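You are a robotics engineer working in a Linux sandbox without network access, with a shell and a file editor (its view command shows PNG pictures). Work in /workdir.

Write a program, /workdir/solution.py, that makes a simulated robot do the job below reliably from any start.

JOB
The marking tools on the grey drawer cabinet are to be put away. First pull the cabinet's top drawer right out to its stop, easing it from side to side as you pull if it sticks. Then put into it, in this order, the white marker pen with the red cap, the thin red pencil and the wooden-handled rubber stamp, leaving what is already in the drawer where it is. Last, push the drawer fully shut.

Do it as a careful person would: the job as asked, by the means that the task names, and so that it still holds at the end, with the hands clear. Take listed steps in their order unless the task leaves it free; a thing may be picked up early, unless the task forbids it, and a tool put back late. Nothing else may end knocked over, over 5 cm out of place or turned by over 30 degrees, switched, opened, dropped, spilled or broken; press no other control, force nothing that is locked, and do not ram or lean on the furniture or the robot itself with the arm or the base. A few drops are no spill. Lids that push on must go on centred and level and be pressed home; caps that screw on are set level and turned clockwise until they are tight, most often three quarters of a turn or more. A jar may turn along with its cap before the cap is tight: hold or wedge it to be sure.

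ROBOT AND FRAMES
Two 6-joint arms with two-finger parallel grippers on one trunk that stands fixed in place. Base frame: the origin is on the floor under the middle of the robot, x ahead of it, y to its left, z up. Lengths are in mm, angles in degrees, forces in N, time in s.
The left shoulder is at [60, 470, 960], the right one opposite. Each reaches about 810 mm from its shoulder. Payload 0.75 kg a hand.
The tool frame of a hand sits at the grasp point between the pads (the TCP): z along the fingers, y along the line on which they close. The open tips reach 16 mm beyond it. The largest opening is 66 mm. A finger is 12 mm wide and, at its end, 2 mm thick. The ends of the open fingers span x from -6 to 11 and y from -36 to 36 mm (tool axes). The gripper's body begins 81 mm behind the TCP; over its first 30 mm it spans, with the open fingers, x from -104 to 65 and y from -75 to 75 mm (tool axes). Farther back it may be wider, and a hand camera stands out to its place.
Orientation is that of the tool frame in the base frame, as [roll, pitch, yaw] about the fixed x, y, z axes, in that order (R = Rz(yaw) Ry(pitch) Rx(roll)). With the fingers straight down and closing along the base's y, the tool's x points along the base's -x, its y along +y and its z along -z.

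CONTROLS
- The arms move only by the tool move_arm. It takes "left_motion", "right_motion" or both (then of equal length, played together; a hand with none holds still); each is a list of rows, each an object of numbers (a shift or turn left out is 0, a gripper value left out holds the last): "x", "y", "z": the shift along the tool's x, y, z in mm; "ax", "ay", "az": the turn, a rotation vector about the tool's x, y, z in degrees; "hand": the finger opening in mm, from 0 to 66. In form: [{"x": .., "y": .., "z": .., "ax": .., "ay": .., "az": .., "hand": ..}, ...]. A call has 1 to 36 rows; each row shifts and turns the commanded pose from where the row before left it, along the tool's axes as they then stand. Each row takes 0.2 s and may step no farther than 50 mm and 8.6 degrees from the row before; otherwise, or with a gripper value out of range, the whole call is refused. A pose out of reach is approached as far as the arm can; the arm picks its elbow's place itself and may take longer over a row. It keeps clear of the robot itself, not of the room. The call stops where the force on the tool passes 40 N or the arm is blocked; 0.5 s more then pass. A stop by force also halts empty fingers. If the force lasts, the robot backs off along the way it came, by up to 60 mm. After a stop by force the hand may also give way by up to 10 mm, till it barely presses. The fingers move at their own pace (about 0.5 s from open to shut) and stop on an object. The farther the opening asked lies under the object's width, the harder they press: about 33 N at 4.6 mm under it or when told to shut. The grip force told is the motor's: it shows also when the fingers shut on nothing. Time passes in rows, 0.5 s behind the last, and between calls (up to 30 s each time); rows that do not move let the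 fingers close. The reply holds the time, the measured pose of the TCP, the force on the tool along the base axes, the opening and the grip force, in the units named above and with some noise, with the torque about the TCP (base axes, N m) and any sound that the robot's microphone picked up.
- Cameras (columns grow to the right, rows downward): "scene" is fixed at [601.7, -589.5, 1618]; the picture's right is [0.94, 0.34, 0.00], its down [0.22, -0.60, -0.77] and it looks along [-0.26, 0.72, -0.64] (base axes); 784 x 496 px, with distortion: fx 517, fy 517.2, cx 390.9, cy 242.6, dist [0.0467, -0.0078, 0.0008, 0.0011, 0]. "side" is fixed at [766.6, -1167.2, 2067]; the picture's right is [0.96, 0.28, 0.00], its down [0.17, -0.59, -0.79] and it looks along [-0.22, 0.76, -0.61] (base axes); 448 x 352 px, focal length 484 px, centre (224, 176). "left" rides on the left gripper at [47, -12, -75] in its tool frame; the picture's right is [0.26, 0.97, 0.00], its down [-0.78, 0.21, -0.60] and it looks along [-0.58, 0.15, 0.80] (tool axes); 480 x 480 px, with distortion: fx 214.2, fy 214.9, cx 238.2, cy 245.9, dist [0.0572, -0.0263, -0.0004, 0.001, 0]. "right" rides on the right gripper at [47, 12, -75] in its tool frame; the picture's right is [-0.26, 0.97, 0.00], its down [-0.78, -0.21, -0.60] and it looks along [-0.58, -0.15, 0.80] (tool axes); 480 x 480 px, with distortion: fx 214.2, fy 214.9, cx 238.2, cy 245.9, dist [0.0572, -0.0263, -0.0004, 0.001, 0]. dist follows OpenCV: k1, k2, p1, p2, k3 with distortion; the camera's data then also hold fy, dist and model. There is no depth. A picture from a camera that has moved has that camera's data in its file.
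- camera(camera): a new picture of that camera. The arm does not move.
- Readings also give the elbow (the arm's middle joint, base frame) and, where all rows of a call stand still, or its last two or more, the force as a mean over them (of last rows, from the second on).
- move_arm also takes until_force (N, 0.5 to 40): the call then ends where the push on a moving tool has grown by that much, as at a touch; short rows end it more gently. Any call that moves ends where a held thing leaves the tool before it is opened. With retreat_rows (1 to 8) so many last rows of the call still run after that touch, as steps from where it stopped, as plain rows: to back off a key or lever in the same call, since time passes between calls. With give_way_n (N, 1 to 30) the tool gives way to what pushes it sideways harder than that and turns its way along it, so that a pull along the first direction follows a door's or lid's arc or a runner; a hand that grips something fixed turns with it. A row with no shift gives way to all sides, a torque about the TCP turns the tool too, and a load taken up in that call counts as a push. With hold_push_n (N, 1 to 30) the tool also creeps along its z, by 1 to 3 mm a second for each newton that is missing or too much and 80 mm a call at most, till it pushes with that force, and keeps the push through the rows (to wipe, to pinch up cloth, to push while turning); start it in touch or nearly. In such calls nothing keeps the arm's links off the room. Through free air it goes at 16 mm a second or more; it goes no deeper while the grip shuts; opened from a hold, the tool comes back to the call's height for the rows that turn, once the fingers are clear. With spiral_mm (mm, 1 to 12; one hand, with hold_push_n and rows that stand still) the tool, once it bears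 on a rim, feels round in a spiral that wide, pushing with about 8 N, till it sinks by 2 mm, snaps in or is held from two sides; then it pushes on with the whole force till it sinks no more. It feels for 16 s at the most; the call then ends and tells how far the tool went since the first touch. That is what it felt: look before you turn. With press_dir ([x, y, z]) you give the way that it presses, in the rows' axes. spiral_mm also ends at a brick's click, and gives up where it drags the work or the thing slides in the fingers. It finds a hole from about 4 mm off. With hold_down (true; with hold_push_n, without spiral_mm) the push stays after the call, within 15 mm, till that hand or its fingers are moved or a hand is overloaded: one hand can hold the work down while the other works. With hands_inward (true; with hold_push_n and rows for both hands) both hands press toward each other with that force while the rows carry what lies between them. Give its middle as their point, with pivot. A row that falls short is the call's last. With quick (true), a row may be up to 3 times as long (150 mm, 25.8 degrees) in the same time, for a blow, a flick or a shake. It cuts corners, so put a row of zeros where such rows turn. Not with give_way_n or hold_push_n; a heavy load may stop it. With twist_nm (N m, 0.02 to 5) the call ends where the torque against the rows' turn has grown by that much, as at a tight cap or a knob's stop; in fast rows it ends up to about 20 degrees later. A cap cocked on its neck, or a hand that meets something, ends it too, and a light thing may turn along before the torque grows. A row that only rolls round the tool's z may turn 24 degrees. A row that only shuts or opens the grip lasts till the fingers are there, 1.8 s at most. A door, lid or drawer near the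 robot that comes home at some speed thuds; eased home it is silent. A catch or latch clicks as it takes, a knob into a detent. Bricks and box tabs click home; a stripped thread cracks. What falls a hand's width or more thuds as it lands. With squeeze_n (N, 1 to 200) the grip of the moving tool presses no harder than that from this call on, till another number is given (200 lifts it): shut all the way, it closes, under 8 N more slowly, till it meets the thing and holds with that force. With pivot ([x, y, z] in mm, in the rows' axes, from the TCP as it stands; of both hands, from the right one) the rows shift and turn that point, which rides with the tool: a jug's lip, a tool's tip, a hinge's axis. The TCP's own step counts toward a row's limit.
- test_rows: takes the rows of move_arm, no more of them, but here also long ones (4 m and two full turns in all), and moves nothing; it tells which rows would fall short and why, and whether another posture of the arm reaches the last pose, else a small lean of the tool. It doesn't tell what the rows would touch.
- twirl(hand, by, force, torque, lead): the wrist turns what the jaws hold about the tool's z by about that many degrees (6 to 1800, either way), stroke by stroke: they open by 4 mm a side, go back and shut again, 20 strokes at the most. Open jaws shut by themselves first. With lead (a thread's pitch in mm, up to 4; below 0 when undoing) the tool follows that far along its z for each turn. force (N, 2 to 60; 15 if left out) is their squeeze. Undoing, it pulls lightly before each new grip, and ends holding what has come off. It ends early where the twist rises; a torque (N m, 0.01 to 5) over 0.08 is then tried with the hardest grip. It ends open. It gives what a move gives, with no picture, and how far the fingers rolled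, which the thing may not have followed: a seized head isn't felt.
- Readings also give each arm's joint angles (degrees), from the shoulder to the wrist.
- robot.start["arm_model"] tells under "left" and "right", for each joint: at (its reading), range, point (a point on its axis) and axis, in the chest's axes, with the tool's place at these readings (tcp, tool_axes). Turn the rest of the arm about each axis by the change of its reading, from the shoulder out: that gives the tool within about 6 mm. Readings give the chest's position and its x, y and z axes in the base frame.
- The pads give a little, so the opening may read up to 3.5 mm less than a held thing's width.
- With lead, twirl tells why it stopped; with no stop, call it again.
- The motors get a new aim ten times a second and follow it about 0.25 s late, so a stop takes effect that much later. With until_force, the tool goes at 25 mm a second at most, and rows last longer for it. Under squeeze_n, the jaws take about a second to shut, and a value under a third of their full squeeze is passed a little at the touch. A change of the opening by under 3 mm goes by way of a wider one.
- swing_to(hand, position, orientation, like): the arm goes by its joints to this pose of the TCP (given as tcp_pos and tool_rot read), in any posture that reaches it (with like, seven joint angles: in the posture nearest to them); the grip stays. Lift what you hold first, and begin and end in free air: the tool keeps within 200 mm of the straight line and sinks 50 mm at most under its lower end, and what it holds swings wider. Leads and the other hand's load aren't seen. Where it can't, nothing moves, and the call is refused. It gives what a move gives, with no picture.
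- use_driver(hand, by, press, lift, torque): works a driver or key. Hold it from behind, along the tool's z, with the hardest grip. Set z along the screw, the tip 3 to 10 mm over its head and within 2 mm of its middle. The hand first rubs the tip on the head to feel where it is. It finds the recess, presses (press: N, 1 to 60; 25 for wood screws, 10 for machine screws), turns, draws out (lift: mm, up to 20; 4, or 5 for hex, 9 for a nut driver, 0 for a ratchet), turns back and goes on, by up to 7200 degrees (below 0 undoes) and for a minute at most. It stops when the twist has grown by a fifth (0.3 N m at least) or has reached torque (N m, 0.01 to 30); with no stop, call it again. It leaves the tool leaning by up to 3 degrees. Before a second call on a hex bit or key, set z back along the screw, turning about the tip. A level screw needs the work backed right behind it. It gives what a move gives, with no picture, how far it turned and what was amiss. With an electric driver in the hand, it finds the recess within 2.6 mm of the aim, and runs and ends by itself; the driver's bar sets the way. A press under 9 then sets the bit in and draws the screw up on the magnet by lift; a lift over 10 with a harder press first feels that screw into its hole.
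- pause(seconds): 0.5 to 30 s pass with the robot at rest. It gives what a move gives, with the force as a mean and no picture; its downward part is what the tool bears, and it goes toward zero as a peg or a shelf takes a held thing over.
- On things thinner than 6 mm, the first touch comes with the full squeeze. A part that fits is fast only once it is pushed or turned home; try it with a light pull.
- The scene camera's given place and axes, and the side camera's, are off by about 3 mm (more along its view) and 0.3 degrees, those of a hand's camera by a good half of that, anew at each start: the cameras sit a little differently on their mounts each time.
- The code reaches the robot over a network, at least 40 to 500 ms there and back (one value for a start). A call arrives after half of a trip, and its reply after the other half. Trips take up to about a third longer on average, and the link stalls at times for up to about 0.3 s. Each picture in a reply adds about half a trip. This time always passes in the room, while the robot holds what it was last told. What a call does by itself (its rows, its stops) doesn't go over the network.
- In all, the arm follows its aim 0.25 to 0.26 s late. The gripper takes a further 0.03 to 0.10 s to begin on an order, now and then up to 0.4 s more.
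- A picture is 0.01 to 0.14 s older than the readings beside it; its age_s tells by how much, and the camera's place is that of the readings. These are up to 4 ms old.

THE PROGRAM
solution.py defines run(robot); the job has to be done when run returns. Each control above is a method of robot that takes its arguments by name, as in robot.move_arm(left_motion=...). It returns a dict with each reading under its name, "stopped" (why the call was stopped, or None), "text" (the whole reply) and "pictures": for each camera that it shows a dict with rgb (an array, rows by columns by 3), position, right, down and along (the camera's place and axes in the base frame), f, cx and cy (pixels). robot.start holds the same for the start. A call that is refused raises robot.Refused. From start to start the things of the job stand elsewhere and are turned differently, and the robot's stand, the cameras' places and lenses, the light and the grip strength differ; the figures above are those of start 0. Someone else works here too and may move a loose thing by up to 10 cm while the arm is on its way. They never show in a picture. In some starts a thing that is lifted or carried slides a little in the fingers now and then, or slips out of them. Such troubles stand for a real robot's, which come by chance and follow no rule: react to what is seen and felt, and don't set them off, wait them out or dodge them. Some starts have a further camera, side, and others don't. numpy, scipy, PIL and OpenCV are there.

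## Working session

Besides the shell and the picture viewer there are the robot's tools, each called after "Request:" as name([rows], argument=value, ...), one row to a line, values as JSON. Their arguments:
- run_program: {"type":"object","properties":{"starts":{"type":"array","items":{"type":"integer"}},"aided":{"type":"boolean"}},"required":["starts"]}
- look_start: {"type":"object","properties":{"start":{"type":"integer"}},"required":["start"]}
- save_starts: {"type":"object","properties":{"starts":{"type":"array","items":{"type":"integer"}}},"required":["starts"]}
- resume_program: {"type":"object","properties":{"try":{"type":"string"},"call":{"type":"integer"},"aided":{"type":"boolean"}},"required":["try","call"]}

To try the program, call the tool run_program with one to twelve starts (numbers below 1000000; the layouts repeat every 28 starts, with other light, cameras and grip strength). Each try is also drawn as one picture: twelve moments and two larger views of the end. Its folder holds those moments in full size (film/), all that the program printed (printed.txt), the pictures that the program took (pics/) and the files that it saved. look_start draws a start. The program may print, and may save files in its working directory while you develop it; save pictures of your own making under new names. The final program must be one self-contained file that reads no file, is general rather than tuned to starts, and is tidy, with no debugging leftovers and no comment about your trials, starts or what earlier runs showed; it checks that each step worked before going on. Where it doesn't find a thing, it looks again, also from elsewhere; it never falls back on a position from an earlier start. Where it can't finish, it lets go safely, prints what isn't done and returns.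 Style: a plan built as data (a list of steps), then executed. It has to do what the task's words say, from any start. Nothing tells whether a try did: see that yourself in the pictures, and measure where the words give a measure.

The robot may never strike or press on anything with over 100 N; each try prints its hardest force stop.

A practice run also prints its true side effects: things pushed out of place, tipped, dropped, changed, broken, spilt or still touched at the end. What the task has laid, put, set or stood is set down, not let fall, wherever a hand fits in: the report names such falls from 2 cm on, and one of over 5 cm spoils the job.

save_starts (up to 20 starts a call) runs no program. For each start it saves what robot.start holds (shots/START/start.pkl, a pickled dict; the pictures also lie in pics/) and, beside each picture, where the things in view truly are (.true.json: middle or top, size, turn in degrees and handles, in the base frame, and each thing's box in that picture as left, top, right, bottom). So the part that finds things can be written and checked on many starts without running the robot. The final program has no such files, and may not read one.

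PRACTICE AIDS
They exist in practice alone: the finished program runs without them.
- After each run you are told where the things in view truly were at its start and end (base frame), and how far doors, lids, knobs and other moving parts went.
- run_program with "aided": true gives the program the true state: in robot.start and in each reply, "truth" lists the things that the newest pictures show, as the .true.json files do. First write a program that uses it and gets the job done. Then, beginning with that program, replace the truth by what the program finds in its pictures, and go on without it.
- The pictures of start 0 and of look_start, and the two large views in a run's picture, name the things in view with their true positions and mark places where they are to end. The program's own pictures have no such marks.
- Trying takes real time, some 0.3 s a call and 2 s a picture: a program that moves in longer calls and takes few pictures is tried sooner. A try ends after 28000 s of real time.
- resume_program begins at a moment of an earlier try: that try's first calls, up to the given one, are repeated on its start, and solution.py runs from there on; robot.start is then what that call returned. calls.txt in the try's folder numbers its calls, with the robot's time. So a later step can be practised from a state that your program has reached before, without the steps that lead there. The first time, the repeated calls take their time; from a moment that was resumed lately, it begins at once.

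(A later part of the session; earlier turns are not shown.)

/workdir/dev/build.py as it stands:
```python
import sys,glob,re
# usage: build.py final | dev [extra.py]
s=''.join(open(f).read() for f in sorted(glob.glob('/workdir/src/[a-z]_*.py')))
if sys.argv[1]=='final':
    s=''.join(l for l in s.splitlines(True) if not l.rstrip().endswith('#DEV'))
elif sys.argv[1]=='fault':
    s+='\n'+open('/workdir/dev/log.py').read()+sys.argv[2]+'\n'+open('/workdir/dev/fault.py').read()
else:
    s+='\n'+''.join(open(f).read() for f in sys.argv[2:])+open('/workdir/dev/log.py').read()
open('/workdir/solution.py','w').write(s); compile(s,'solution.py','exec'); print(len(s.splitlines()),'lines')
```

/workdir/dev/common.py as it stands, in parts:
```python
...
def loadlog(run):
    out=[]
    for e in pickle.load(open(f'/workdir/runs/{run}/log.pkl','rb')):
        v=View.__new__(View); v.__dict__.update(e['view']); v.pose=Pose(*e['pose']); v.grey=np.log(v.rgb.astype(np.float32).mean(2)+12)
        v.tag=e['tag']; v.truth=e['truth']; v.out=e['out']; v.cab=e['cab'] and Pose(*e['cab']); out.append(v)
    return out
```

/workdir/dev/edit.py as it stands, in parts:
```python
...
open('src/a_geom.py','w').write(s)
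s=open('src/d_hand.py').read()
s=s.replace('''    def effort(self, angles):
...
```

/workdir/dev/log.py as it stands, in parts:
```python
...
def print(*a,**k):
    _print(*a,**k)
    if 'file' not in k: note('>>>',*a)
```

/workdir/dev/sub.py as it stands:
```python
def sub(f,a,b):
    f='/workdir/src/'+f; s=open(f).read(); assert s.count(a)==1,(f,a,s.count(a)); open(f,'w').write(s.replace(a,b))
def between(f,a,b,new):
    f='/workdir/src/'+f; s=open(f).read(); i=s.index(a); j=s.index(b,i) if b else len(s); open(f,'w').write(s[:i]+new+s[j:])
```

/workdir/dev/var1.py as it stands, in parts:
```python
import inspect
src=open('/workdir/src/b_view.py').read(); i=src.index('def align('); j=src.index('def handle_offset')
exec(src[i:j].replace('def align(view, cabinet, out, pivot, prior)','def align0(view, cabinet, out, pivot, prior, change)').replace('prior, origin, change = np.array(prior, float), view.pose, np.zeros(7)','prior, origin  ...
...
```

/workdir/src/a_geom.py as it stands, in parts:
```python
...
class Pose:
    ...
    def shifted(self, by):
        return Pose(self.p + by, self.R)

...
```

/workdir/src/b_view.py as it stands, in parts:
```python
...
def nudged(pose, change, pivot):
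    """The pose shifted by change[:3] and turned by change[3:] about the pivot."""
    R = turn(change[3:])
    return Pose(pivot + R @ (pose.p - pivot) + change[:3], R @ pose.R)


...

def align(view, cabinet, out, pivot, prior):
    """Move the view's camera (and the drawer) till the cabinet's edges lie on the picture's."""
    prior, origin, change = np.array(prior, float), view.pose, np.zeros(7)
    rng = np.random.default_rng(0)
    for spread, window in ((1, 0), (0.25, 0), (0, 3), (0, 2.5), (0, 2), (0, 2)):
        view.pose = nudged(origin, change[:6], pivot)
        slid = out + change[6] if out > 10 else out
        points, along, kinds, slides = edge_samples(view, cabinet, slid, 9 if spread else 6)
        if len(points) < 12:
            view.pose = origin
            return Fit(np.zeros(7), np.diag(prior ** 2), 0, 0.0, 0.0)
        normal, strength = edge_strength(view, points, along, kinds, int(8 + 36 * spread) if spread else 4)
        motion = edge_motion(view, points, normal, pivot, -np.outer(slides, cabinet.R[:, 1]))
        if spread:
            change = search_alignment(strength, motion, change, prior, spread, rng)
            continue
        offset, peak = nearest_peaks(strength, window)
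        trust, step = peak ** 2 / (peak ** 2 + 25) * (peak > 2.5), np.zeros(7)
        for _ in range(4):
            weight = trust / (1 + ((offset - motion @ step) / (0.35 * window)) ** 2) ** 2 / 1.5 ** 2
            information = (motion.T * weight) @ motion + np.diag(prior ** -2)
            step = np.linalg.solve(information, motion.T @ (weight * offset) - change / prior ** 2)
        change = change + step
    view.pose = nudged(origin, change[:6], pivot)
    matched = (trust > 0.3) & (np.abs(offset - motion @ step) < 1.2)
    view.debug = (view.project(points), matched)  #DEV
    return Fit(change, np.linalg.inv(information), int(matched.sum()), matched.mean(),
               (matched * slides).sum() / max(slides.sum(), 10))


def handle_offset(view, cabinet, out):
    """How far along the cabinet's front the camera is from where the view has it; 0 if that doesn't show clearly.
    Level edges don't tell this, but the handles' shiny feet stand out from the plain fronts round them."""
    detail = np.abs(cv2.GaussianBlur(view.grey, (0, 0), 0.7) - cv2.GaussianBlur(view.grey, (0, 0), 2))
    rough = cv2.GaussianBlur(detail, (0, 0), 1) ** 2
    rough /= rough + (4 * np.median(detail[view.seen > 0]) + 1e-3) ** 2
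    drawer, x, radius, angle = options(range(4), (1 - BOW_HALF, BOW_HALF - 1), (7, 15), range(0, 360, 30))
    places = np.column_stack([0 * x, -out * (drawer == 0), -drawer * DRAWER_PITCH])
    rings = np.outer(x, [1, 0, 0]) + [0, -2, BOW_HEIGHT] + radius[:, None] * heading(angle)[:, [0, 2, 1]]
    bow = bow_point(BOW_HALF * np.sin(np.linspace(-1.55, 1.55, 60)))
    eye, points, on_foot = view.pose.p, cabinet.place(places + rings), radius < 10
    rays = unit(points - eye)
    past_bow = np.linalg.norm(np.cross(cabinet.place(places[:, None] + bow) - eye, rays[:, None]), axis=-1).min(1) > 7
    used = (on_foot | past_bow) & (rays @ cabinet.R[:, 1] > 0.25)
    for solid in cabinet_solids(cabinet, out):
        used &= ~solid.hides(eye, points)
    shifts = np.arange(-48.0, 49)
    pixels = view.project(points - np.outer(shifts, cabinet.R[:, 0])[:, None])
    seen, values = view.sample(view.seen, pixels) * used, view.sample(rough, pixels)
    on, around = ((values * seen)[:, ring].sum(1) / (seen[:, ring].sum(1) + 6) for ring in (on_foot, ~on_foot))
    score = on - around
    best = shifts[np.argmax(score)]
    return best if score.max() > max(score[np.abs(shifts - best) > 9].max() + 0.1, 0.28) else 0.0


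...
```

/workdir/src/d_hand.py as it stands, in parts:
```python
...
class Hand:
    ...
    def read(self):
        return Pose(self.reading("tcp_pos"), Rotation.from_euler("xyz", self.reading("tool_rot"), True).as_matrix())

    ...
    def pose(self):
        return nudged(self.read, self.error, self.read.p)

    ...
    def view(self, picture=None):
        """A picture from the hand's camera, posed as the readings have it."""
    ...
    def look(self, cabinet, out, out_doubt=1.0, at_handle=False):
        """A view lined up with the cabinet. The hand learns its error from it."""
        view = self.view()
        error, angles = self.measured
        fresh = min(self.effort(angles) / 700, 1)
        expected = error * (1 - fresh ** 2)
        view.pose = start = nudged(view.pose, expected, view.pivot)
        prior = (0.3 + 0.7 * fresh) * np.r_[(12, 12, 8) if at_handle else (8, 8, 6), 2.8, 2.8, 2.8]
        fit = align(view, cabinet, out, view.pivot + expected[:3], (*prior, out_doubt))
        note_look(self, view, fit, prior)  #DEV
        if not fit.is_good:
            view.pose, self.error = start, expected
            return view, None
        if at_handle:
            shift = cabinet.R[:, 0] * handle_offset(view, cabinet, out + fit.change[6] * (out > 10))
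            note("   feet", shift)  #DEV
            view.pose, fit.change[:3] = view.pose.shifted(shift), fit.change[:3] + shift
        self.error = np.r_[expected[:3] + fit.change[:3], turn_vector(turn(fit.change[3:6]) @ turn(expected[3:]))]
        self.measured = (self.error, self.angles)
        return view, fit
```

```bash
cd /workdir; python3 - <<'E'
exec(open('dev/sub.py').read())
sub('b_view.py','def align(view, cabinet, out, pivot, prior):','def align(view, cabinet, out, pivot, prior, first_turn=(0, 0, 0)):')
sub('b_view.py','np.array(prior, float), view.pose, np.zeros(7)','np.array(prior, float), view.pose, np.r_[0.0, 0, 0, first_turn, 0]')
sub('b_view.py','''def handle_offset(''','''def align_thoroughly(view, cabinet, out, pivot, prior):
    """Align; where few edges match, start again with the camera turned to each side and keep the best fit."""
    origin, fits = view.pose, []
    for axis in (np.zeros(3), *origin.R.T[:2], *-origin.R.T[:2]):
        view.pose = origin
        fits.append(align(view, cabinet, out, pivot, prior, 1.3 * prior[3] * axis))
        fits[-1].debug = getattr(view, 'debug', ([], []))  #DEV
        if fits[0].share > 0.6:
            break
    best = max(fits, key=lambda fit: fit.matched * fit.share - ((fit.change / prior) ** 2).sum())
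    view.debug = best.debug  #DEV
    view.pose = nudged(origin, best.change[:6], pivot)
    return best


def handle_offset(''')
sub('d_hand.py','fit = align(view, cabinet, out, view.pivot + expected[:3], (*prior, out_doubt))','fit = align_thoroughly(view, cabinet, out, view.pivot + expected[:3], np.r_[prior, out_doubt])')
E
cat > dev/t40.py <<'E'
exec(open('/workdir/dev/fake.py').read())
v=[x for x in loadlog('028_start93') if x.tag=='look11'][0]
chg=np.array([2,7.9,5.1,-1.4,-.9,-.4]); v.pose=nudged(v.pose.shifted(-chg[:3]),np.r_[0,0,0,-chg[3:]],v.pivot)
f=align_thoroughly(v,v.cab,v.out,v.pivot,np.array((8,8,6,2.8,2.8,2.8,1))); print(f.change,f.matched,f.share)
E
python dev/t40.py; python dev/build.py dev
```

```text
[ 3.1 -1.3 -2.3  3.5 -0.3 -1.2  0. ] 151 0.6832579185520362
1872 lines
```

Request:
run_program(starts=[121,62,67,58,81,600013,823456,149])

```text
start 121: the program ran to its end; ended at 344 s after 174 calls; force stops 0; side effects: none; picture: runs/029_start121/film.png
truly, at the start (base frame, mm): top decal cabinet drawer middle [600.0, 317.0, 855.0], slid to 0.0 (shut 0.0, open 365.0); marker pen middle [551.0, 283.0, 959.0], turned 90.0 degrees; pencil middle [444.0, 331.0, 954.0], turned 38.0 degrees; rubber stamp middle [443.0, 232.0, 988.0], turned -34.0 degrees; measuring jug middle [410.0, -760.0, 952.0], turned -130.0 degrees; wad of backing paper middle [121.0, -722.0, 898.0], turned -90.0 degrees
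truly, at the end (base frame, mm): top decal cabinet drawer middle [600.0, 317.0, 855.0], slid to 0.1 (shut 0.0, open 365.0); marker pen middle [575.0, 493.0, 836.0], turned -177.0 degrees; pencil middle [555.0, 420.0, 832.0], turned -32.0 degrees; rubber stamp middle [471.0, 396.0, 867.0], turned -91.0 degrees; measuring jug middle [410.0, -760.0, 952.0], turned -130.0 degrees; wad of backing paper middle [121.0, -722.0, 898.0], turned -90.0 degrees; large rubber squeegee middle [524.0, 328.0, 831.0], turned -70.0 degrees
truly, parts that move: top decal cabinet drawer slides from 0 (shut) to 365 (open) mm: 0 at the start, 0 to 365 on the way, 0.1 at the end; second decal cabinet drawer slides from 0 (shut) to 365 (open) mm: 0 at the start, 0 to 0 on the way, 0 at the end; third decal cabinet drawer slides from 0 (shut) to 365 (open) mm: 0 at the start, 0 to 0 on the way, 0 at the end; fourth decal cabinet drawer slides from 0 (shut) to 365 (open) mm: 0 at the start, 0 to 0 on the way, 0 at the end
done: find the cabinet
done: pull the top drawer out to its stop
done: look at the top and into the drawer
done: share out the room in the drawer
done: put the marker pen into the drawer
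done: put the pencil into the drawer
done: put the rubber stamp into the drawer
done: push the drawer shut

start 62: the program ran to its end; ended at 298 s after 141 calls; force stops 0; side effects: none; picture: runs/029_start62/film.png
truly, at the start (base frame, mm): top decal cabinet drawer middle [550.0, 317.0, 855.0], slid to 0.0 (shut 0.0, open 365.0); marker pen middle [467.0, 408.0, 959.0], turned -71.0 degrees; pencil middle [543.0, 387.0, 954.0], turned -104.0 degrees; rubber stamp middle [417.0, 266.0, 988.0], turned -84.0 degrees; tape dispenser middle [644.0, 500.0, 986.0], turned -90.0 degrees; second decal cabinet drawer middle [550.0, 317.0, 742.0], slid to 0.0 (shut 0.0, open 365.0)
truly, at the end (base frame, mm): top decal cabinet drawer middle [550.0, 317.0, 855.0], slid to -0.0 (shut 0.0, open 365.0); marker pen middle [546.0, 442.0, 837.0], turned -59.0 degrees; pencil middle [499.0, 423.0, 832.0], turned 120.0 degrees; rubber stamp middle [438.0, 408.0, 867.0], turned -166.0 degrees; measuring jug middle [360.0, -760.0, 952.0], turned -130.0 degrees; large rubber squeegee middle [474.0, 328.0, 831.0], turned -70.0 degrees; tape dispenser middle [644.0, 500.0, 986.0], turned -90.0 degrees; wad of backing paper middle [71.0, -722.0, 898.0], turned -90.0 degrees; kettle lid middle [575.0, -777.0, 1095.0], turned to -0.0 degrees (shut 0.0, open 82.0)
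truly, parts that move: top decal cabinet drawer slides from 0 (shut) to 365 (open) mm: 0 at the start, 0 to 365 on the way, -0 at the end; second decal cabinet drawer slides from 0 (shut) to 365 (open) mm: 0 at the start, 0 to 0 on the way, 0 at the end; third decal cabinet drawer slides from 0 (shut) to 365 (open) mm: 0 at the start, 0 to 0 on the way, 0 at the end; fourth decal cabinet drawer slides from 0 (shut) to 365 (open) mm: 0 at the start, 0 to 0 on the way, 0 at the end; kettle lid turns from 0 (shut) to 82 (open) degrees: -0 at the start, -0 to -0 on the way, -0 at the end
done: find the cabinet
done: pull the top drawer out to its stop
done: look at the top and into the drawer
done: share out the room in the drawer
done: put the marker pen into the drawer
done: put the pencil into the drawer
done: put the rubber stamp into the drawer
done: push the drawer shut

start 67: the program ran to its end; ended at 342 s after 141 calls; force stops 0; side effects: none; picture: runs/029_start67/film.png
truly, at the start (base frame, mm): top decal cabinet drawer middle [550.0, 317.0, 855.0], slid to 0.0 (shut 0.0, open 365.0); marker pen middle [590.0, 265.0, 959.0], turned -60.0 degrees; pencil middle [499.0, 353.0, 954.0], turned 74.0 degrees; rubber stamp middle [408.0, 257.0, 988.0], turned -154.0 degrees; measuring jug middle [360.0, -760.0, 952.0], turned -130.0 degrees; kettle lid middle [575.0, -777.0, 1095.0], turned to -0.0 degrees (shut 0.0, open 82.0); wad of backing paper middle [71.0, -722.0, 898.0], turned -90.0 degrees
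truly, at the end (base frame, mm): top decal cabinet drawer middle [550.0, 317.0, 855.0], slid to -0.0 (shut 0.0, open 365.0); marker pen middle [549.0, 446.0, 837.0], turned -59.0 degrees; pencil middle [499.0, 429.0, 832.0], turned 120.0 degrees; rubber stamp middle [425.0, 459.0, 867.0], turned 90.0 degrees; measuring jug middle [360.0, -760.0, 952.0], turned -130.0 degrees; large rubber squeegee middle [474.0, 328.0, 831.0], turned -70.0 degrees; kettle lid middle [575.0, -777.0, 1095.0], turned to -0.0 degrees (shut 0.0, open 82.0); wad of backing paper middle [71.0, -722.0, 898.0], turned -90.0 degrees
truly, parts that move: top decal cabinet drawer slides from 0 (shut) to 365 (open) mm: 0 at the start, 0 to 365 on the way, -0 at the end; kettle lid turns from 0 (shut) to 82 (open) degrees: -0 at the start, -0 to -0 on the way, -0 at the end; second decal cabinet drawer slides from 0 (shut) to 365 (open) mm: 0 at the start, 0 to 0 on the way, 0 at the end; third decal cabinet drawer slides from 0 (shut) to 365 (open) mm: 0 at the start, 0 to 0 on the way, 0 at the end; fourth decal cabinet drawer slides from 0 (shut) to 365 (open) mm: 0 at the start, 0 to 0 on the way, 0 at the end
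done: find the cabinet
done: pull the top drawer out to its stop
done: look at the top and into the drawer
done: share out the room in the drawer
done: put the marker pen into the drawer
done: put the pencil into the drawer
done: put the rubber stamp into the drawer
done: push the drawer shut

start 58: the program ran to its end; ended at 292 s after 140 calls; force stops 1, the hardest at 40 N; side effects: none; picture: runs/029_start58/film.png
truly, at the start (base frame, mm): top decal cabinet drawer middle [500.0, 317.0, 855.0], slid to 0.0 (shut 0.0, open 365.0); marker pen middle [446.0, 325.0, 959.0], turned -120.0 degrees; pencil middle [354.0, 265.0, 954.0], turned 86.0 degrees; rubber stamp middle [311.0, 240.0, 988.0], turned 81.0 degrees; measuring jug middle [310.0, -760.0, 952.0], turned -130.0 degrees; kettle lid middle [525.0, -777.0, 1095.0], turned to -0.0 degrees (shut 0.0, open 82.0); kettle switch middle [416.0, -792.0, 918.0], turned to 0.0 degrees (shut 0.0, open 14.0); tape dispenser middle [596.0, 500.0, 986.0], turned -90.0 degrees; kettle middle [515.0, -803.0, 994.0], turned -110.0 degrees
truly, at the end (base frame, mm): top decal cabinet drawer middle [500.0, 317.0, 855.0], slid to -0.0 (shut 0.0, open 365.0); marker pen middle [500.0, 433.0, 837.0], turned 120.0 degrees; pencil middle [461.0, 401.0, 832.0], turned 136.0 degrees; rubber stamp middle [391.0, 402.0, 867.0], turned -45.0 degrees; measuring jug middle [310.0, -760.0, 952.0], turned -130.0 degrees; tape dispenser middle [596.0, 500.0, 986.0], turned -90.0 degrees; kettle lid middle [525.0, -777.0, 1095.0], turned to -0.0 degrees (shut 0.0, open 82.0); large rubber squeegee middle [424.0, 328.0, 831.0], turned -70.0 degrees; kettle switch middle [416.0, -792.0, 918.0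], turned to 0.0 degrees (shut 0.0, open 14.0); kettle middle [515.0, -803.0, 994.0], turned -110.0 degrees
truly, parts that move: top decal cabinet drawer slides from 0 (shut) to 365 (open) mm: 0 at the start, 0 to 365 on the way, -0 at the end; kettle lid turns from 0 (shut) to 82 (open) degrees: -0 at the start, -0 to -0 on the way, -0 at the end; kettle switch turns from 0 (shut) to 14 (open) degrees: 0 at the start, 0 to 0 on the way, 0 at the end; second decal cabinet drawer slides from 0 (shut) to 365 (open) mm: 0 at the start, 0 to 0 on the way, 0 at the end; third decal cabinet drawer slides from 0 (shut) to 365 (open) mm: 0 at the start, 0 to 0 on the way, 0 at the end; fourth decal cabinet drawer slides from 0 (shut) to 365 (open) mm: 0 at the start, 0 to 0 on the way, 0 at the end
done: find the cabinet
done: pull the top drawer out to its stop
done: look at the top and into the drawer
done: share out the room in the drawer
done: put the marker pen into the drawer
done: put the pencil into the drawer
done: put the rubber stamp into the drawer
done: push the drawer shut

start 81: the program ran to its end; ended at 295 s after 134 calls; force stops 1, the hardest at 40 N; side effects: none; picture: runs/029_start81/film.png
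truly, at the start (base frame, mm): top decal cabinet drawer middle [500.0, 317.0, 855.0], slid to 0.0 (shut 0.0, open 365.0); marker pen middle [556.0, 299.0, 959.0], turned 84.0 degrees; pencil middle [391.0, 542.0, 954.0], turned -136.0 degrees; rubber stamp middle [312.0, 221.0, 988.0], turned 127.0 degrees; measuring jug middle [310.0, -760.0, 952.0], turned -130.0 degrees; tape dispenser middle [630.0, 529.0, 986.0], turned -90.0 degrees; kettle lid middle [525.0, -777.0, 1095.0], turned to -0.0 degrees (shut 0.0, open 82.0); kettle switch middle [416.0, -792.0, 918.0], turned to 0.0 degrees (shut 0.0, open 14.0); second decal cabinet drawer middle [500.0, 317.0, 742.0], slid to 0.0 (shut 0.0, open 365.0); kettle middle [515.0, -803.0, 994.0], turned -110.0 degrees
truly, at the end (base frame, mm): top decal cabinet drawer middle [500.0, 317.0, 855.0], slid to -0.0 (shut 0.0, open 365.0); marker pen middle [499.0, 440.0, 837.0], turned 121.0 degrees; pencil middle [412.0, 453.0, 832.0], turned -44.0 degrees; rubber stamp middle [387.0, 400.0, 867.0], turned -15.0 degrees; measuring jug middle [310.0, -760.0, 952.0], turned -130.0 degrees; large rubber squeegee middle [424.0, 328.0, 831.0], turned -70.0 degrees; tape dispenser middle [630.0, 529.0, 986.0], turned -90.0 degrees; kettle lid middle [525.0, -777.0, 1095.0], turned to -0.0 degrees (shut 0.0, open 82.0)
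truly, parts that move: top decal cabinet drawer slides from 0 (shut) to 365 (open) mm: 0 at the start, 0 to 365 on the way, -0 at the end; kettle lid turns from 0 (shut) to 82 (open) degrees: -0 at the start, -0 to -0 on the way, -0 at the end; kettle switch turns from 0 (shut) to 14 (open) degrees: 0 at the start, 0 to 0 on the way, 0 at the end; second decal cabinet drawer slides from 0 (shut) to 365 (open) mm: 0 at the start, 0 to 0 on the way, 0 at the end; third decal cabinet drawer slides from 0 (shut) to 365 (open) mm: 0 at the start, 0 to 0 on the way, 0 at the end; fourth decal cabinet drawer slides from 0 (shut) to 365 (open) mm: 0 at the start, 0 to 0 on the way, 0 at the end
done: find the cabinet
done: pull the top drawer out to its stop
done: look at the top and into the drawer
done: share out the room in the drawer
done: put the marker pen into the drawer
done: put the pencil into the drawer
done: put the rubber stamp into the drawer
done: push the drawer shut

start 600013: the program ran to its end; ended at 282 s after 137 calls; force stops 1, the hardest at 40 N; side effects: none; picture: runs/029_start600013/film.png
truly, at the start (base frame, mm): top decal cabinet drawer middle [500.0, 317.0, 855.0], slid to 0.0 (shut 0.0, open 365.0); marker pen middle [363.0, 216.0, 959.0], turned -162.0 degrees; pencil middle [377.0, 487.0, 954.0], turned -21.0 degrees; rubber stamp middle [322.0, 392.0, 988.0], turned 175.0 degrees; measuring jug middle [310.0, -760.0, 952.0], turned -130.0 degrees; tape dispenser middle [630.0, 558.0, 986.0], turned -90.0 degrees; kettle lid middle [525.0, -777.0, 1095.0], turned to -0.0 degrees (shut 0.0, open 82.0); second decal cabinet drawer middle [500.0, 317.0, 742.0], slid to 0.0 (shut 0.0, open 365.0); kettle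 switch middle [416.0, -792.0, 918.0], turned to 0.0 degrees (shut 0.0, open 14.0); kettle middle [515.0, -803.0, 994.0], turned -110.0 degrees
truly, at the end (base frame, mm): top decal cabinet drawer middle [500.0, 317.0, 855.0], slid to -0.0 (shut 0.0, open 365.0); marker pen middle [408.0, 457.0, 837.0], turned 45.0 degrees; pencil middle [491.0, 343.0, 832.0], turned -75.0 degrees; rubber stamp middle [413.0, 402.0, 867.0], turned 44.0 degrees; measuring jug middle [310.0, -760.0, 952.0], turned -130.0 degrees; large rubber squeegee middle [424.0, 328.0, 831.0], turned -70.0 degrees; kettle lid middle [525.0, -777.0, 1095.0], turned to -0.0 degrees (shut 0.0, open 82.0); tape dispenser middle [630.0, 558.0, 986.0], turned -90.0 degrees; kettle switch middle [416.0, -792.0, 918.0], turned to 0.0 degrees (shut 0.0, open 14.0); kettle middle [515.0, -803.0, 994.0], turned -110.0 degrees; wad of backing paper middle [21.0, -722.0, 898.0], turned -90.0 degrees
truly, parts that move: top decal cabinet drawer slides from 0 (shut) to 365 (open) mm: 0 at the start, 0 to 365 on the way, -0 at the end; kettle lid turns from 0 (shut) to 82 (open) degrees: -0 at the start, -0 to -0 on the way, -0 at the end; second decal cabinet drawer slides from 0 (shut) to 365 (open) mm: 0 at the start, 0 to 0 on the way, 0 at the end; kettle switch turns from 0 (shut) to 14 (open) degrees: 0 at the start, 0 to 0 on the way, 0 at the end; third decal cabinet drawer slides from 0 (shut) to 365 (open) mm: 0 at the start, 0 to 0 on the way, 0 at the end; fourth decal cabinet drawer slides from 0 (shut) to 365 (open) mm: 0 at the start, 0 to 0 on the way, 0 at the end
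done: find the cabinet
done: pull the top drawer out to its stop
done: look at the top and into the drawer
done: share out the room in the drawer
done: put the marker pen into the drawer
done: put the pencil into the drawer
done: put the rubber stamp into the drawer
done: push the drawer shut

start 823456: the program ran to its end; ended at 276 s after 148 calls; force stops 1, the hardest at 40 N; side effects: none; picture: runs/029_start823456/film.png
truly, at the start (base frame, mm): top decal cabinet drawer middle [450.0, 317.0, 855.0], slid to 0.0 (shut 0.0, open 365.0); marker pen middle [467.0, 416.0, 959.0], turned 130.0 degrees; pencil middle [389.0, 535.0, 954.0], turned -149.0 degrees; rubber stamp middle [301.0, 280.0, 988.0], turned 124.0 degrees; measuring jug middle [260.0, -760.0, 952.0], turned -130.0 degrees; kettle lid middle [475.0, -777.0, 1095.0], turned to -0.0 degrees (shut 0.0, open 82.0); kettle switch middle [366.0, -792.0, 918.0], turned to 0.0 degrees (shut 0.0, open 14.0); kettle middle [465.0, -803.0, 994.0], turned -110.0 degrees; tape dispenser middle [616.0, 500.0, 986.0], turned -90.0 degrees; kettle base middle [476.0, -773.0, 891.0], turned -110.0 degrees
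truly, at the end (base frame, mm): top decal cabinet drawer middle [450.0, 317.0, 855.0], slid to -0.0 (shut 0.0, open 365.0); marker pen middle [435.0, 435.0, 837.0], turned -28.0 degrees; pencil middle [444.0, 346.0, 832.0], turned 123.0 degrees; rubber stamp middle [348.0, 429.0, 867.0], turned 148.0 degrees; measuring jug middle [260.0, -760.0, 952.0], turned -130.0 degrees; kettle lid middle [475.0, -777.0, 1095.0], turned to -0.0 degrees (shut 0.0, open 82.0); large rubber squeegee middle [374.0, 328.0, 831.0], turned -70.0 degrees; tape dispenser middle [616.0, 500.0, 986.0], turned -90.0 degrees; kettle switch middle [366.0, -792.0, 918.0], turned to 0.0 degrees (shut 0.0, open 14.0); kettle middle [465.0, -803.0, 994.0], turned -110.0 degrees; magnifying glass middle [530.0, 372.0, 837.0], turned -90.0 degrees; kettle base middle [476.0, -773.0, 891.0], turned -110.0 degrees
truly, parts that move: top decal cabinet drawer slides from 0 (shut) to 365 (open) mm: 0 at the start, 0 to 365 on the way, -0 at the end; kettle lid turns from 0 (shut) to 82 (open) degrees: -0 at the start, -0 to -0 on the way, -0 at the end; kettle switch turns from 0 (shut) to 14 (open) degrees: 0 at the start, 0 to 0 on the way, 0 at the end; second decal cabinet drawer slides from 0 (shut) to 365 (open) mm: 0 at the start, 0 to 0 on the way, 0 at the end; third decal cabinet drawer slides from 0 (shut) to 365 (open) mm: 0 at the start, 0 to 0 on the way, 0 at the end; fourth decal cabinet drawer slides from 0 (shut) to 365 (open) mm: 0 at the start, 0 to 0 on the way, 0 at the end
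done: find the cabinet
done: pull the top drawer out to its stop
done: look at the top and into the drawer
done: share out the room in the drawer
done: put the marker pen into the drawer
done: put the pencil into the drawer
done: put the rubber stamp into the drawer
done: push the drawer shut

start 149: the program ran to its end; ended at 348 s after 170 calls; force stops 0; side effects: none; picture: runs/029_start149/film.png
truly, at the start (base frame, mm): top decal cabinet drawer middle [600.0, 317.0, 855.0], slid to 0.0 (shut 0.0, open 365.0); marker pen middle [551.0, 283.0, 959.0], turned 90.0 degrees; pencil middle [444.0, 331.0, 954.0], turned 38.0 degrees; rubber stamp middle [443.0, 232.0, 988.0], turned -34.0 degrees
truly, at the end (base frame, mm): top decal cabinet drawer middle [600.0, 317.0, 855.0], slid to 0.4 (shut 0.0, open 365.0); marker pen middle [577.0, 494.0, 836.0], turned -178.0 degrees; pencil middle [555.0, 416.0, 832.0], turned -30.0 degrees; rubber stamp middle [495.0, 397.0, 867.0], turned -178.0 degrees; measuring jug middle [410.0, -760.0, 952.0], turned -130.0 degrees; wad of backing paper middle [121.0, -722.0, 898.0], turned -90.0 degrees; large rubber squeegee middle [524.0, 328.0, 831.0], turned -70.0 degrees
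truly, parts that move: top decal cabinet drawer slides from 0 (shut) to 365 (open) mm: 0 at the start, 0 to 365 on the way, 0.4 at the end; second decal cabinet drawer slides from 0 (shut) to 365 (open) mm: 0 at the start, 0 to 0 on the way, 0 at the end; third decal cabinet drawer slides from 0 (shut) to 365 (open) mm: 0 at the start, 0 to 0 on the way, 0 at the end; fourth decal cabinet drawer slides from 0 (shut) to 365 (open) mm: 0 at the start, 0 to 0 on the way, 0 at the end
done: find the cabinet
done: pull the top drawer out to its stop
done: look at the top and into the drawer
done: share out the room in the drawer
done: put the marker pen into the drawer
done: put the pencil into the drawer
done: put the rubber stamp into the drawer
done: push the drawer shut
```

```bash
cd /workdir; dev/br.sh $(ls runs | grep ^029) 2>/dev/null | cut -c1-260; cat runs/029_start58/calls.txt | head -5; ls runs/029_start58
```

```text
== 029_start121
 |0s L0
 stroke l 47.1 w9.9 stroke r 365.0 w10.4 |104.5s L6
 |125.6s L8
stamp [0.5 0.4 -0.8] gap 36.0 slack 23.88 awk 3.33 56.75pencil [-0.4 -0.3 -0.9] gap 17.53 slack 7.94 awk 5.21 43.5 |125.6s L8
marker [0. -0.6 -0.8] gap 10.34 slack 25.75 awk 3.67 30.1 T3.5 w16.6 place [-14. -62.5 837.] T0.4 |171.0s L13
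pencil [0.4 0.3 -0.9] gap 26.11 slack 41.36 awk 2.0 49.0 T4.4 w6.0 place [-34. -132.5 832.] T3.8 |222.1s L18
stamp [0.3 0.4 -0.9] gap 36.0 slack 11.88 awk 2.5 53.64 w24.4 place [-124. -152.5 890.] T-5.9 |257.2s L23
 stroke r 35.32 w11.2 stroke l 0.0 w11.2 |336.5s L29
== 029_start149
 |0s L0
 stroke l 47.1 w12.5 stroke r 365.0 w11.4 |108.1s L6
 |129.6s L8
stamp [0.5 0.4 -0.8] gap 36.0 slack 24.07 awk 3.33 56.98pencil [-0.4 -0.3 -0.9] gap 17.61 slack 7.53 awk 5.21 43.52 |129.6s L8
marker [-0. -0.6 -0.8] gap 10.66 slack 25.07 awk 3.67 30.66 T4.8 w16.3 place [-14. -62.5 837.] T-0. |176.3s L13
pencil [0.4 0.3 -0.9] gap 26.11 slack 41.1 awk 2.0 48.69 T4.1 w6.1 place [-34. -132.5 832.] T2.3 |231.2s L18
stamp [0.5 0.5 -0.8] gap 36.0 slack 18.61 awk 3.33 51.85 w24.7 place [-104. -152.5 890.] T-0.3 |267.4s L23
 stroke r 47.1 w14.4 stroke l 0.0 w11.0 |340.2s L29
== 029_start58
 |0s L0
 stroke r 365.0 w8.0 |78.6s L3
 |103.9s L5
stamp [0.1 0.3 -0.9] gap 30.7 slack 13.63 awk 1.67 59.72pencil [-0. -0.2 -1.] gap 16.03 slack 43.05 awk 2.81 56.38 |103.9s L5
marker [0.2 0.3 -0.9] gap 33.95 slack 36.36 awk 1.33 56.97 T4.2 w15.6 place [-4. -122.5 837.] T0.9 |148.9s L10
pencil [-0. -0.3 -0.9] gap 26.34 slack 43.86 awk 2.4 54.63 T3.7 w6.1 place [-44. -152.5 832.] T-0.7 |189.8s L15
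stamp [-0.1 0.1 -1.] gap 36.0 slack 16.67 awk 0.83 61.51 w25.1 place [-114. -142.5 890.] T-0.6 |225.8s L20
 stroke r 0.0 w8.7 <274.2 slide_drawer heard: click stopped in row 2 (right hand): F 40 N> |282.4s L23
== 029_start600013
 |0s L0
 stroke r 365.0 w8.1 |73.0s L3
 |95.0s L5
stamp [-0.1 0.3 -0.9] gap 35.4 slack 14.11 awk 1.67 58.55pencil [0.6 -0.2 -0.8] gap 17.96 slack 21.98 awk 2.67 54.15 |95.0s L5
marker [0. 0. -1.] gap 36.0 slack 30.32 awk 0.0 59.08 T6.3 w15.5 place [-94. -92.5 837.] T0.2 |136.8s L10
pencil [0.5 -0.2 -0.9] gap 18.46 slack 29.02 awk 2.0 53.55 T-2.1 w5.9 place [-4. -202.5 832.] T2.6 |178.6s L15
stamp [-0.1 0.3 -0.9] gap 36.0 slack 13.66 awk 1.67 59.22 w24.1 place [-84. -152.5 890.] T-10.6 |217.8s L20
 stroke r 0.0 w7.8 <265.4 slide_drawer heard: click stopped in row 2 (right hand): F 40 N> |273.6s L23
== 029_start62
 |0s L0
 stroke r 365.0 w10.5 |77.1s L3
 |99.3s L5
stamp [0.2 0. -1.] gap 36.0 slack 21.74 awk 0.83 58.38pencil [0.1 0.3 -0.9] gap 18.98 slack 18.89 awk 2.4 55.62 |99.3s L5
marker [0.1 -0.3 -0.9] gap 33.95 slack 41.23 awk 1.33 49.63 T3.9 w15.6 place [-4. -102.5 837.] T3.5 |147.0s L10
pencil [0.1 0.3 -0.9] gap 36.0 slack 16.97 awk 1.33 55.37 T1.1 w6.1 place [-54. -122.5 832.] T1.7 |196.3s L15
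stamp [0.1 0.3 -0.9] gap 36.0 slack 13.81 awk 1.67 59.85 w24.7 place [-114. -142.5 890.] T-3.6 |232.2s L20
 stroke r 0.0 w10.9 |289.8s L23
== 029_start67
 |0s L0
 stroke r 365.0 w11.2 |96.5s L3
 |120.9s L5
stamp [0. 0.2 -1.] gap 35.17 slack 21.0 awk 0.83 60.46pencil [-0.1 -0.3 -0.9] gap 34.39 slack 28.56 awk 1.33 57.33 |120.9s L5
marker [0.2 -0.3 -0.9] gap 33.95 slack 23.22 awk 1.33 49.95 T3.9 w15.6 place [-4. -102.5 837.] T6.2 |175.2s L10
pencil [-0.1 -0.3 -0.9] gap 36.0 slack 25.44 awk 1.33 55.97 T4.5 w6.1 place [-54. -122.5 832.] T4. |225.0s L15
stamp [-0.1 0.1 -1.] gap 36.0 slack 12.93 awk 0.83 55.59 w23.8 place [-124. -92.5 890.] T-2.5 |266.6s L20
 stroke r 0.0 w9.2 |332.8s L23
== 029_start81
 |0s L0
 stroke r 365.0 w8.1 |80.8s L3
 |103.7s L5
stamp [-0. 0.2 -1.] gap 33.51 slack 14.64 awk 0.83 59.61pencil [0. 0. -1.] gap 23.0 slack 17.7 awk 0.0 56.62 |103.7s L5
marker [-0. -0.3 -0.9] gap 33.95 slack 14.0 awk 1.33 55.51 T-0.9 w15.5 place [-4. -112.5 837.] T1. |152.8s L10
pencil [0. 0. -1.] gap 23.0 slack 16.53 awk 0.0 56.56 T2. w5.9 place [-84. -102.5 832.] T5.1 |195.9s L15
stamp [-0.1 0.1 -1.] gap 36.0 slack 16.2 awk 0.83 60.41 w24.4 place [-114. -152.5 890.] T-3.2 |234.9s L20
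 stroke r 0.0 w8.1 <280.3 slide_drawer stopped in row 2 (right hand): F 40 N> |288.2s L23
== 029_start823456
 |0s L0
 stroke r 365.0 w8.4 |76.4s L3
 |97.2s L5
stamp [-0.1 0.2 -1.] gap 33.89 slack 12.3 awk 0.83 60.62pencil [0. 0. -1.] gap 21.99 slack 39.07 awk 0.0 57.88 |97.2s L5
marker [-0.1 0.1 -1.] gap 25.68 slack 23.31 awk 0.67 58.25 T2. w15.5 place [-14. -112.5 837.] T1.3 |134.0s L10
pencil [0.4 0.3 -0.9] gap 26.11 slack 25.21 awk 2.0 50.66 T3. w6.1 place [-4. -212.5 832.] T-2.1 |182.4s L15
stamp [0. 0. -1.] gap 36.0 slack 25.68 awk 0.0 60.52 w24.4 place [-104. -122.5 890.] T-6.4 |222.5s L20
 stroke r 0.0 w8.6 <261.8 slide_drawer stopped in row 2 (right hand): F 40 N> |268.7s L23
1 30.0 s swing_to
2 31.9 s move_arm
3 32.7 s swing_to
4 40.5 s move_arm
5 40.6 s camera
calls.txt
film
film.png
log.pkl
log.txt
mov.pkl
pics
printed.txt
solution.py
```

```bash
cd /workdir; cat dev/build.py; ls dev | tr '\n' ' '; grep -l "side" dev/*.py | tr '\n' ' '; for r in runs/0[12]*; do if grep -q "NOSIDE\|pop('side'\|pop(\"side\"" $r/solution.py 2>/dev/null; then echo $r; fi; done
```

```text
import sys,glob,re
# usage: build.py final | dev [extra.py]
s=''.join(open(f).read() for f in sorted(glob.glob('/workdir/src/[a-z]_*.py')))
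if sys.argv[1]=='final':
    s=''.join(l for l in s.splitlines(True) if not l.rstrip().endswith('#DEV'))
elif sys.argv[1]=='fault':
    s+='\n'+open('/workdir/dev/log.py').read()+sys.argv[2]+'\n'+open('/workdir/dev/fault.py').read()
else:
    s+='\n'+''.join(open(f).read() for f in sys.argv[2:])+open('/workdir/dev/log.py').read()
open('/workdir/solution.py','w').write(s); compile(s,'solution.py','exec'); print(len(s.splitlines()),'lines')
a.png b.png bot0.py br.sh build.py c1.png c2.png cabs.pkl clutter.pkl common.py e1.py e2.py e3.py edit.py ev.py fake.py fault.py final_023.py fl.py geo0.py geo1.py hs.pkl hs2.pkl kin0.py lg.sh lib0.py log.py m0.png m12.png m18.png m24.png m6.png mm.py mv.py o1.txt o2.txt o3.txt rep.sh res.pkl s1.pkl s2.pkl show.py src_bak1 src_bak2 src_bak3 src_bak4 src_bak5 sub.py summ.py summ2.py t1.py t10.py t11.py t12.py t13.py t14.py t15.py t16.py t17.py t18.py t19.py t2.py t20.py t21.py t22.py t23.py t24.py t25.py t26.py t27.py t28.py t29.py t3.py t30.py t31.py t32.py t33.py t34.py t35.py t36.py t37.py t38.py t39.py t4.py t40.py t5.py t6.py t7.py t8.py t9.py v1.py v2.py v3.py v4.py v5.py v6.py var1.py views.pkl vis0.py x1.py x2.py x3.py x4.py x5.py dev/bot0.py dev/common.py dev/e1.py dev/edit.py dev/fake.py dev/fault.py dev/final_023.py dev/kin0.py dev/log.py dev/t10.py dev/t13.py dev/t17.py dev/t21.py dev/t23.py dev/t28.py dev/t29.py dev/t3.py dev/t31.py dev/t36.py dev/t4.py dev/x2.py runs/018_start0
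runs/018_start12
runs/018_start20
runs/018_start3
runs/021_start11
runs/021_start17
runs/021_start25
runs/021_start6
runs/021_start9
```

```bash
cd /workdir; python dev/build.py final; grep -n -i "note\|DEV\|debug\|open(\|pickle\|truth\|start [0-9]\|trial\|earlier" solution.py; awk 'length>120{print FILENAME": "FNR}' solution.py; python -m pyflakes solution.py 2>&1 | head; sed -n 60,310p solution.py
```

```text
1804 lines
python3.13: No module named pyflakes


def heading(angle):
    """Level unit vectors at these angles from x."""
    a = np.radians(angle)
    return np.stack([np.cos(a), np.sin(a), np.zeros_like(a)], -1)


def tool_axes(z, y):
    """Tool orientations with the fingers along z, closing as nearly as may be along y."""
    z = unit(z)
    y = unit(y - dot(y, z)[..., None] * z)
    return np.stack([np.cross(y, z), y, z], -1)


def inverse(R):
    return np.swapaxes(R, -1, -2)


@dataclass
class Pose:
    """One pose or a stack of them."""
    p: np.ndarray
    R: np.ndarray

    def __getitem__(self, index):
        return Pose(self.p[index], self.R[index])

    def __matmul__(self, other):
        return Pose(self.p + (self.R @ other.p[..., None])[..., 0], self.R @ other.R)

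    def inverse(self):
        return Pose(-(inverse(self.R) @ self.p[..., None])[..., 0], inverse(self.R))

    def place(self, points):
        return self.p[..., None, :] + np.asarray(points, float) @ inverse(self.R)

    def local(self, points):
        return (points - self.p) @ self.R

    def shifted(self, by):
        return Pose(self.p + by, self.R)

    def backed(self, by):
        return Pose(self.p - by * self.R[..., 2], self.R)


BASE = Pose(np.zeros(3), np.eye(3))


class Box:
    def __init__(self, low, high, frame=BASE):
        low, high = np.array(low, float), np.array(high, float)
        self.frame = frame.shifted(frame.R @ (low + high) / 2)
        self.half = np.abs(high - low) / 2

    def distance(self, points):
        d = np.abs(self.frame.local(points)) - self.half
        x, y, z = np.moveaxis(d, -1, 0)
        outside = np.maximum(d, 0)
        return np.sqrt(dot(outside, outside)) + np.minimum(np.maximum(np.maximum(x, y), z), 0)

    def hides(self, eye, points):
        """Whether the box stands between the eye and each point."""
        eye = self.frame.local(eye)
        ray = self.frame.local(points) - eye
        ray = np.where(np.abs(ray) < 1e-6, 1e-6, ray)
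        a, b = (1 - self.half - eye) / ray, (self.half - 1 - eye) / ray
        enter, leave = np.minimum(a, b).max(-1), np.maximum(a, b).min(-1)
        return (enter < leave) & (enter < 1) & (leave > 0)


def clearance(points, boxes, enough=80.0):
    """Least distance, up to `enough`, from each set of points (last but one axis) to the boxes."""
    sets = points.reshape(-1, *points.shape[-2:])
    middle = sets.mean(1)
    radius = np.linalg.norm(sets - middle[:, None], axis=-1).max(1, initial=0)
    least = np.full(len(sets), enough)
    for box in boxes:
        near = box.distance(middle) - radius < least
        least[near] = np.minimum(least[near], box.distance(sets[near]).min(-1, initial=enough))
    return least.reshape(points.shape[:-2])


def options(*choices):
    """Every combination of the choices, as one array for each."""
    return np.array(list(product(*choices)), float).reshape(-1, len(choices)).T


def pinch(places, along, tilt, lean, flip):
    """Tool poses that close across a level line: from above, tilted about the line and leant along it."""
    tilt, lean = np.radians(tilt)[:, None], np.radians(lean)[:, None]
    z = (np.cross(UP, along) * np.sin(tilt) - UP * np.cos(tilt)) * np.cos(lean) + along * np.sin(lean)
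    return Pose(places, tool_axes(z, np.cross(z, along) * flip[:, None]))


def box_frame(low, high, step=14):
    """Points along the twelve edges of a box."""
    ticks = [np.linspace(a, b, int(np.ceil((b - a) / step)) + 1) for a, b in zip(low, high)]
    grid = np.stack(np.meshgrid(*ticks), -1).reshape(-1, 3)
    return grid[((grid == low) | (grid == high)).sum(1) >= 2]


def bow_point(x):
    """Centre line of the top drawer's handle with the drawer shut."""
    x = np.asarray(x, float)
    y = -BOW_OUT * (1 - np.minimum(np.abs(x) / BOW_HALF, 1) ** 3.2) ** (1 / 2.2)
    return np.stack([x, y, np.full_like(x, BOW_HEIGHT)], -1)


# ---------------------------------------------------------------- the arm and its gripper

JOINT_LOW = np.array([-160.0, 9, 25, -165, 14, -165])
JOINT_HIGH = np.array([160.0, 150, 150, 165, 121, 165])
JOINT_LEVER = np.array([8.0, 8, 6, 2, 3, 1.5])      # mm that the hand sweeps per degree, roughly
TIP, WIDE_OPEN = 16.0, 66.0
LINK_RADIUS = 38.0
GRIPPER_BODY = np.vstack([
    box_frame((-20, -75, -104), (25, 75, -76)),
    box_frame((30, -24, -90), (63, 24, -63)),
    box_frame((-106, -28, -138), (-30, 28, -88), 20),
    box_frame((-30, -32, -225), (30, 32, -104), 25)])


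def finger_points(opening):
    """Points on both fingers in tool axes; the first half is one finger."""
    points = []
    for side, back in product((-1, 1), (0, 7, 14, 22, 30, 39, 48, 58, 68, 78, 88)):
        half = 6 + back * 0.33 if back < 75 else 21
        for x, y in product((-half, 0, half), (back * 0.07, min(2 + back * 0.43, 26))):
            points.append((x, side * (opening / 2 + y), TIP - back))
    return np.array(points)


class Linkage:
    """Closed-form kinematics of an arm with its elbow up.

    Its angles: waist, rise of the upper arm, bend of the elbow, roll of the forearm,
    pitch of the wrist and spin of the tool.
    """

    def __init__(self, model, chest):
        shoulder, elbow, wrist = (np.array(model["point"][i], float) for i in (1, 3, 5))
        self.shoulder = chest + shoulder
        self.upper = np.linalg.norm(elbow - shoulder)
        self.fore = np.linalg.norm(wrist - elbow)
        self.hand = np.linalg.norm(np.array(model["tcp"]) - wrist)

    @staticmethod
    def link_axes(waist, rise):
        along = np.stack([np.cos(waist) * np.cos(rise), np.sin(waist) * np.cos(rise), np.sin(rise)], -1)
        across = np.stack([-np.sin(waist), np.cos(waist), np.zeros_like(waist)], -1)
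        return along, across, np.cross(across, along)

    def angles(self, pose):
        y, z = pose.R[..., 1], pose.R[..., 2]
        d = pose.p - self.hand * z - self.shoulder
        span = np.linalg.norm(d, axis=-1)
        waist = np.arctan2(d[..., 1], d[..., 0])
        a, b = self.upper, self.fore
        rise = np.arcsin(d[..., 2] / span) + np.arccos(np.clip((a * a + span ** 2 - b * b) / (2 * a * span), -1, 1))
        bend = np.arccos(np.clip((span ** 2 - a * a - b * b) / (2 * a * b), -1, 1))
        along, across, under = self.link_axes(waist, rise - bend)
        pitch = np.arccos(np.clip(dot(z, along), -1, 1))
        roll = np.arctan2(-dot(z, across), dot(z, under))
        hinge = across * np.cos(roll)[..., None] + under * np.sin(roll)[..., None]
        spin = np.arctan2(dot(np.cross(hinge, y), z), dot(hinge, y))
        return np.degrees(np.stack([waist, rise, bend, roll, pitch, spin], -1))

    def forward(self, angles):
        """The tool's pose, and points along the middle of the links."""
        q = np.moveaxis(np.radians(angles), -1, 0)
        cos, sin = np.cos(q)[..., None], np.sin(q)[..., None]
        elbow = self.shoulder + self.upper * self.link_axes(q[0], q[1])[0]
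        along, across, under = self.link_axes(q[0], q[1] - q[2])
        wrist = elbow + self.fore * along
        hinge = across * cos[3] + under * sin[3]
        z = along * cos[4] + np.cross(hinge, along) * sin[4]
        y = hinge * cos[5] + np.cross(z, hinge) * sin[5]
        t = np.linspace(0, 1, 9)[:, None]
        links = np.concatenate([self.shoulder + (elbow - self.shoulder)[..., None, :] * t[3:],
                                elbow[..., None, :] + (wrist - elbow)[..., None, :] * t], -2)
        return Pose(wrist + self.hand * z, np.stack([np.cross(y, z), y, z], -1)), links

    def slack(self, pose):
        """Degrees left to the nearest joint limit; below zero, the pose is out of reach."""
        q = self.angles(pose)
        return np.minimum(q - JOINT_LOW, JOINT_HIGH - q).min(-1)

    def clearance(self, angles, points, boxes):
        """Least distance from the links and from these points of the tool to the boxes."""
        tool, links = self.forward(angles)
        return np.minimum(clearance(tool.place(points), boxes), clearance(links, boxes) - LINK_RADIUS)

    def boxes(self, pose):
        """The room that the arm takes up."""
        links = self.forward(self.angles(pose))[1]
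        boxes = [Box((-106, -75, -225), (65, 75, -70), pose), Box((-25, -50, -70), (25, 50, TIP), pose)]
        for start, end in ((self.shoulder, links[5]), (links[5], links[-1])):
            frame = Pose(start, tool_axes(end - start, np.cross(UP, links[-1] - self.shoulder)))
            boxes.append(Box((-30, -30, -30), (30, 30, np.linalg.norm(end - start) + 30), frame))
        return boxes

    def waypoints(self, start, goal):
        """Joint angles at the start, at the goal, and scattered round the way between them."""
        nodes = np.array([self.angles(end.shifted(UP * up).backed(back))
                          for up, back, end in product((0, 35, 80, 150), (0, 50), (start, goal))])
        rng = np.random.default_rng(0)
        near, far = (nodes[0] + rng.random((n, 1)) * (nodes[1] - nodes[0]) for n in (160, 200))
        near[:, 5] = nodes[0, 5] + rng.random(len(near)) * (nodes[1, 5] - nodes[0, 5])
        near = self.forward(near)[0].shifted(rng.uniform((-80, -80, 0), (80, 80, 100), (len(near), 3)))
        far += rng.normal(size=far.shape) * rng.random((len(far), 1)) * [30, 30, 30, 45, 40, 45]
        return np.vstack([nodes, self.angles(near), np.clip(far, JOINT_LOW, JOINT_HIGH)])

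    def route(self, start, goal, points, boxes, margin, toll):
        """Joint angles, closely spaced, along the shortest way found that keeps the margin, or None.
        A toll, as a function of the grasp point's place, makes some ways count as longer."""
        nodes = self.waypoints(start, goal)
        room = self.clearance(nodes, points, boxes)
        ends, shortfall = nodes[:2], margin + 2 - room[:2]

        def needed(angles):
            away = np.linalg.norm((angles[:, None] - ends) * JOINT_LEVER, axis=-1)
            return margin - np.maximum(shortfall - 0.1 * away, 0).max(1)

        within = ((nodes >= np.minimum(JOINT_LOW, ends.min(0))) & (nodes <= np.maximum(JOINT_HIGH, ends.max(0)))).all(1)
        nodes = nodes[within & (room > needed(nodes))]
        lengths = np.linalg.norm((nodes[:, None] - nodes) * JOINT_LEVER, axis=-1) + 20
        legs, costs = {}, lengths.copy()
        if toll:
            tolls = toll(self.forward((nodes[:, None] + nodes) / 2)[0].p)
            costs *= 1 + (4 * tolls + np.add.outer(*[np.diag(tolls)] * 2)) / 6
        for _ in range(600):
            before = csgraph.dijkstra(costs, indices=1, return_predecessors=True)[1]
            way = [0]
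            while way[-1] > 1 or len(way) == 1:
                way.append(before[way[-1]])
            if way[-1] < 0:
                break
            for a, b in zip(way, way[1:]):
                if (a, b) not in legs:
                    leg = np.linspace(nodes[a], nodes[b], int(lengths[a, b] / 12) + 2)
                    if (self.clearance(leg, points, boxes) < needed(leg)).any():
                        costs[a, b] = costs[b, a] = np.inf
                        break
                    legs[a, b] = leg
            else:
                return np.vstack([legs[pair] for pair in zip(way, way[1:])])
        return None
```

```bash
cd /workdir; cat > dev/unused.py <<'E'
import ast,re,collections
s=open('/workdir/solution.py').read(); t=ast.parse(s)
words=collections.Counter(re.findall(r'[A-Za-z_]\w*',s))
for n in ast.walk(t):
    if isinstance(n,(ast.FunctionDef,ast.ClassDef)) and words[n.name]<2: print('def',n.name)
    if isinstance(n,ast.AnnAssign) and words[n.target.id]<2: print('field',n.target.id)
    if isinstance(n,ast.FunctionDef):
        st={x.id for x in ast.walk(n) if isinstance(x,ast.Name) and isinstance(x.ctx,ast.Store)}|{a.arg for a in n.args.args}
        ld={x.id for x in ast.walk(n) if isinstance(x,ast.Name) and isinstance(x.ctx,ast.Load)}
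        if st-ld-{'_','self'}: print(n.name,st-ld-{'_','self'})
for n in t.body:
    if isinstance(n,ast.Assign):
        for x in ast.walk(n.targets[0]):
            if isinstance(x,ast.Name) and words[x.id]<2: print('const',x.id)
    if isinstance(n,(ast.Import,ast.ImportFrom)):
        for a in n.names:
            if words[(a.asname or a.name)]<2: print('import',a.name)
attrs=collections.Counter(x.attr for x in ast.walk(t) if isinstance(x,ast.Attribute) and isinstance(x.ctx,ast.Load))
print({x.attr for x in ast.walk(t) if isinstance(x,ast.Attribute) and isinstance(x.ctx,ast.Store)}-set(attrs))
E
python dev/unused.py
```

```text
plan_grasp {'total'}
def __getitem__
def __matmul__
field drawer_share
set()
```

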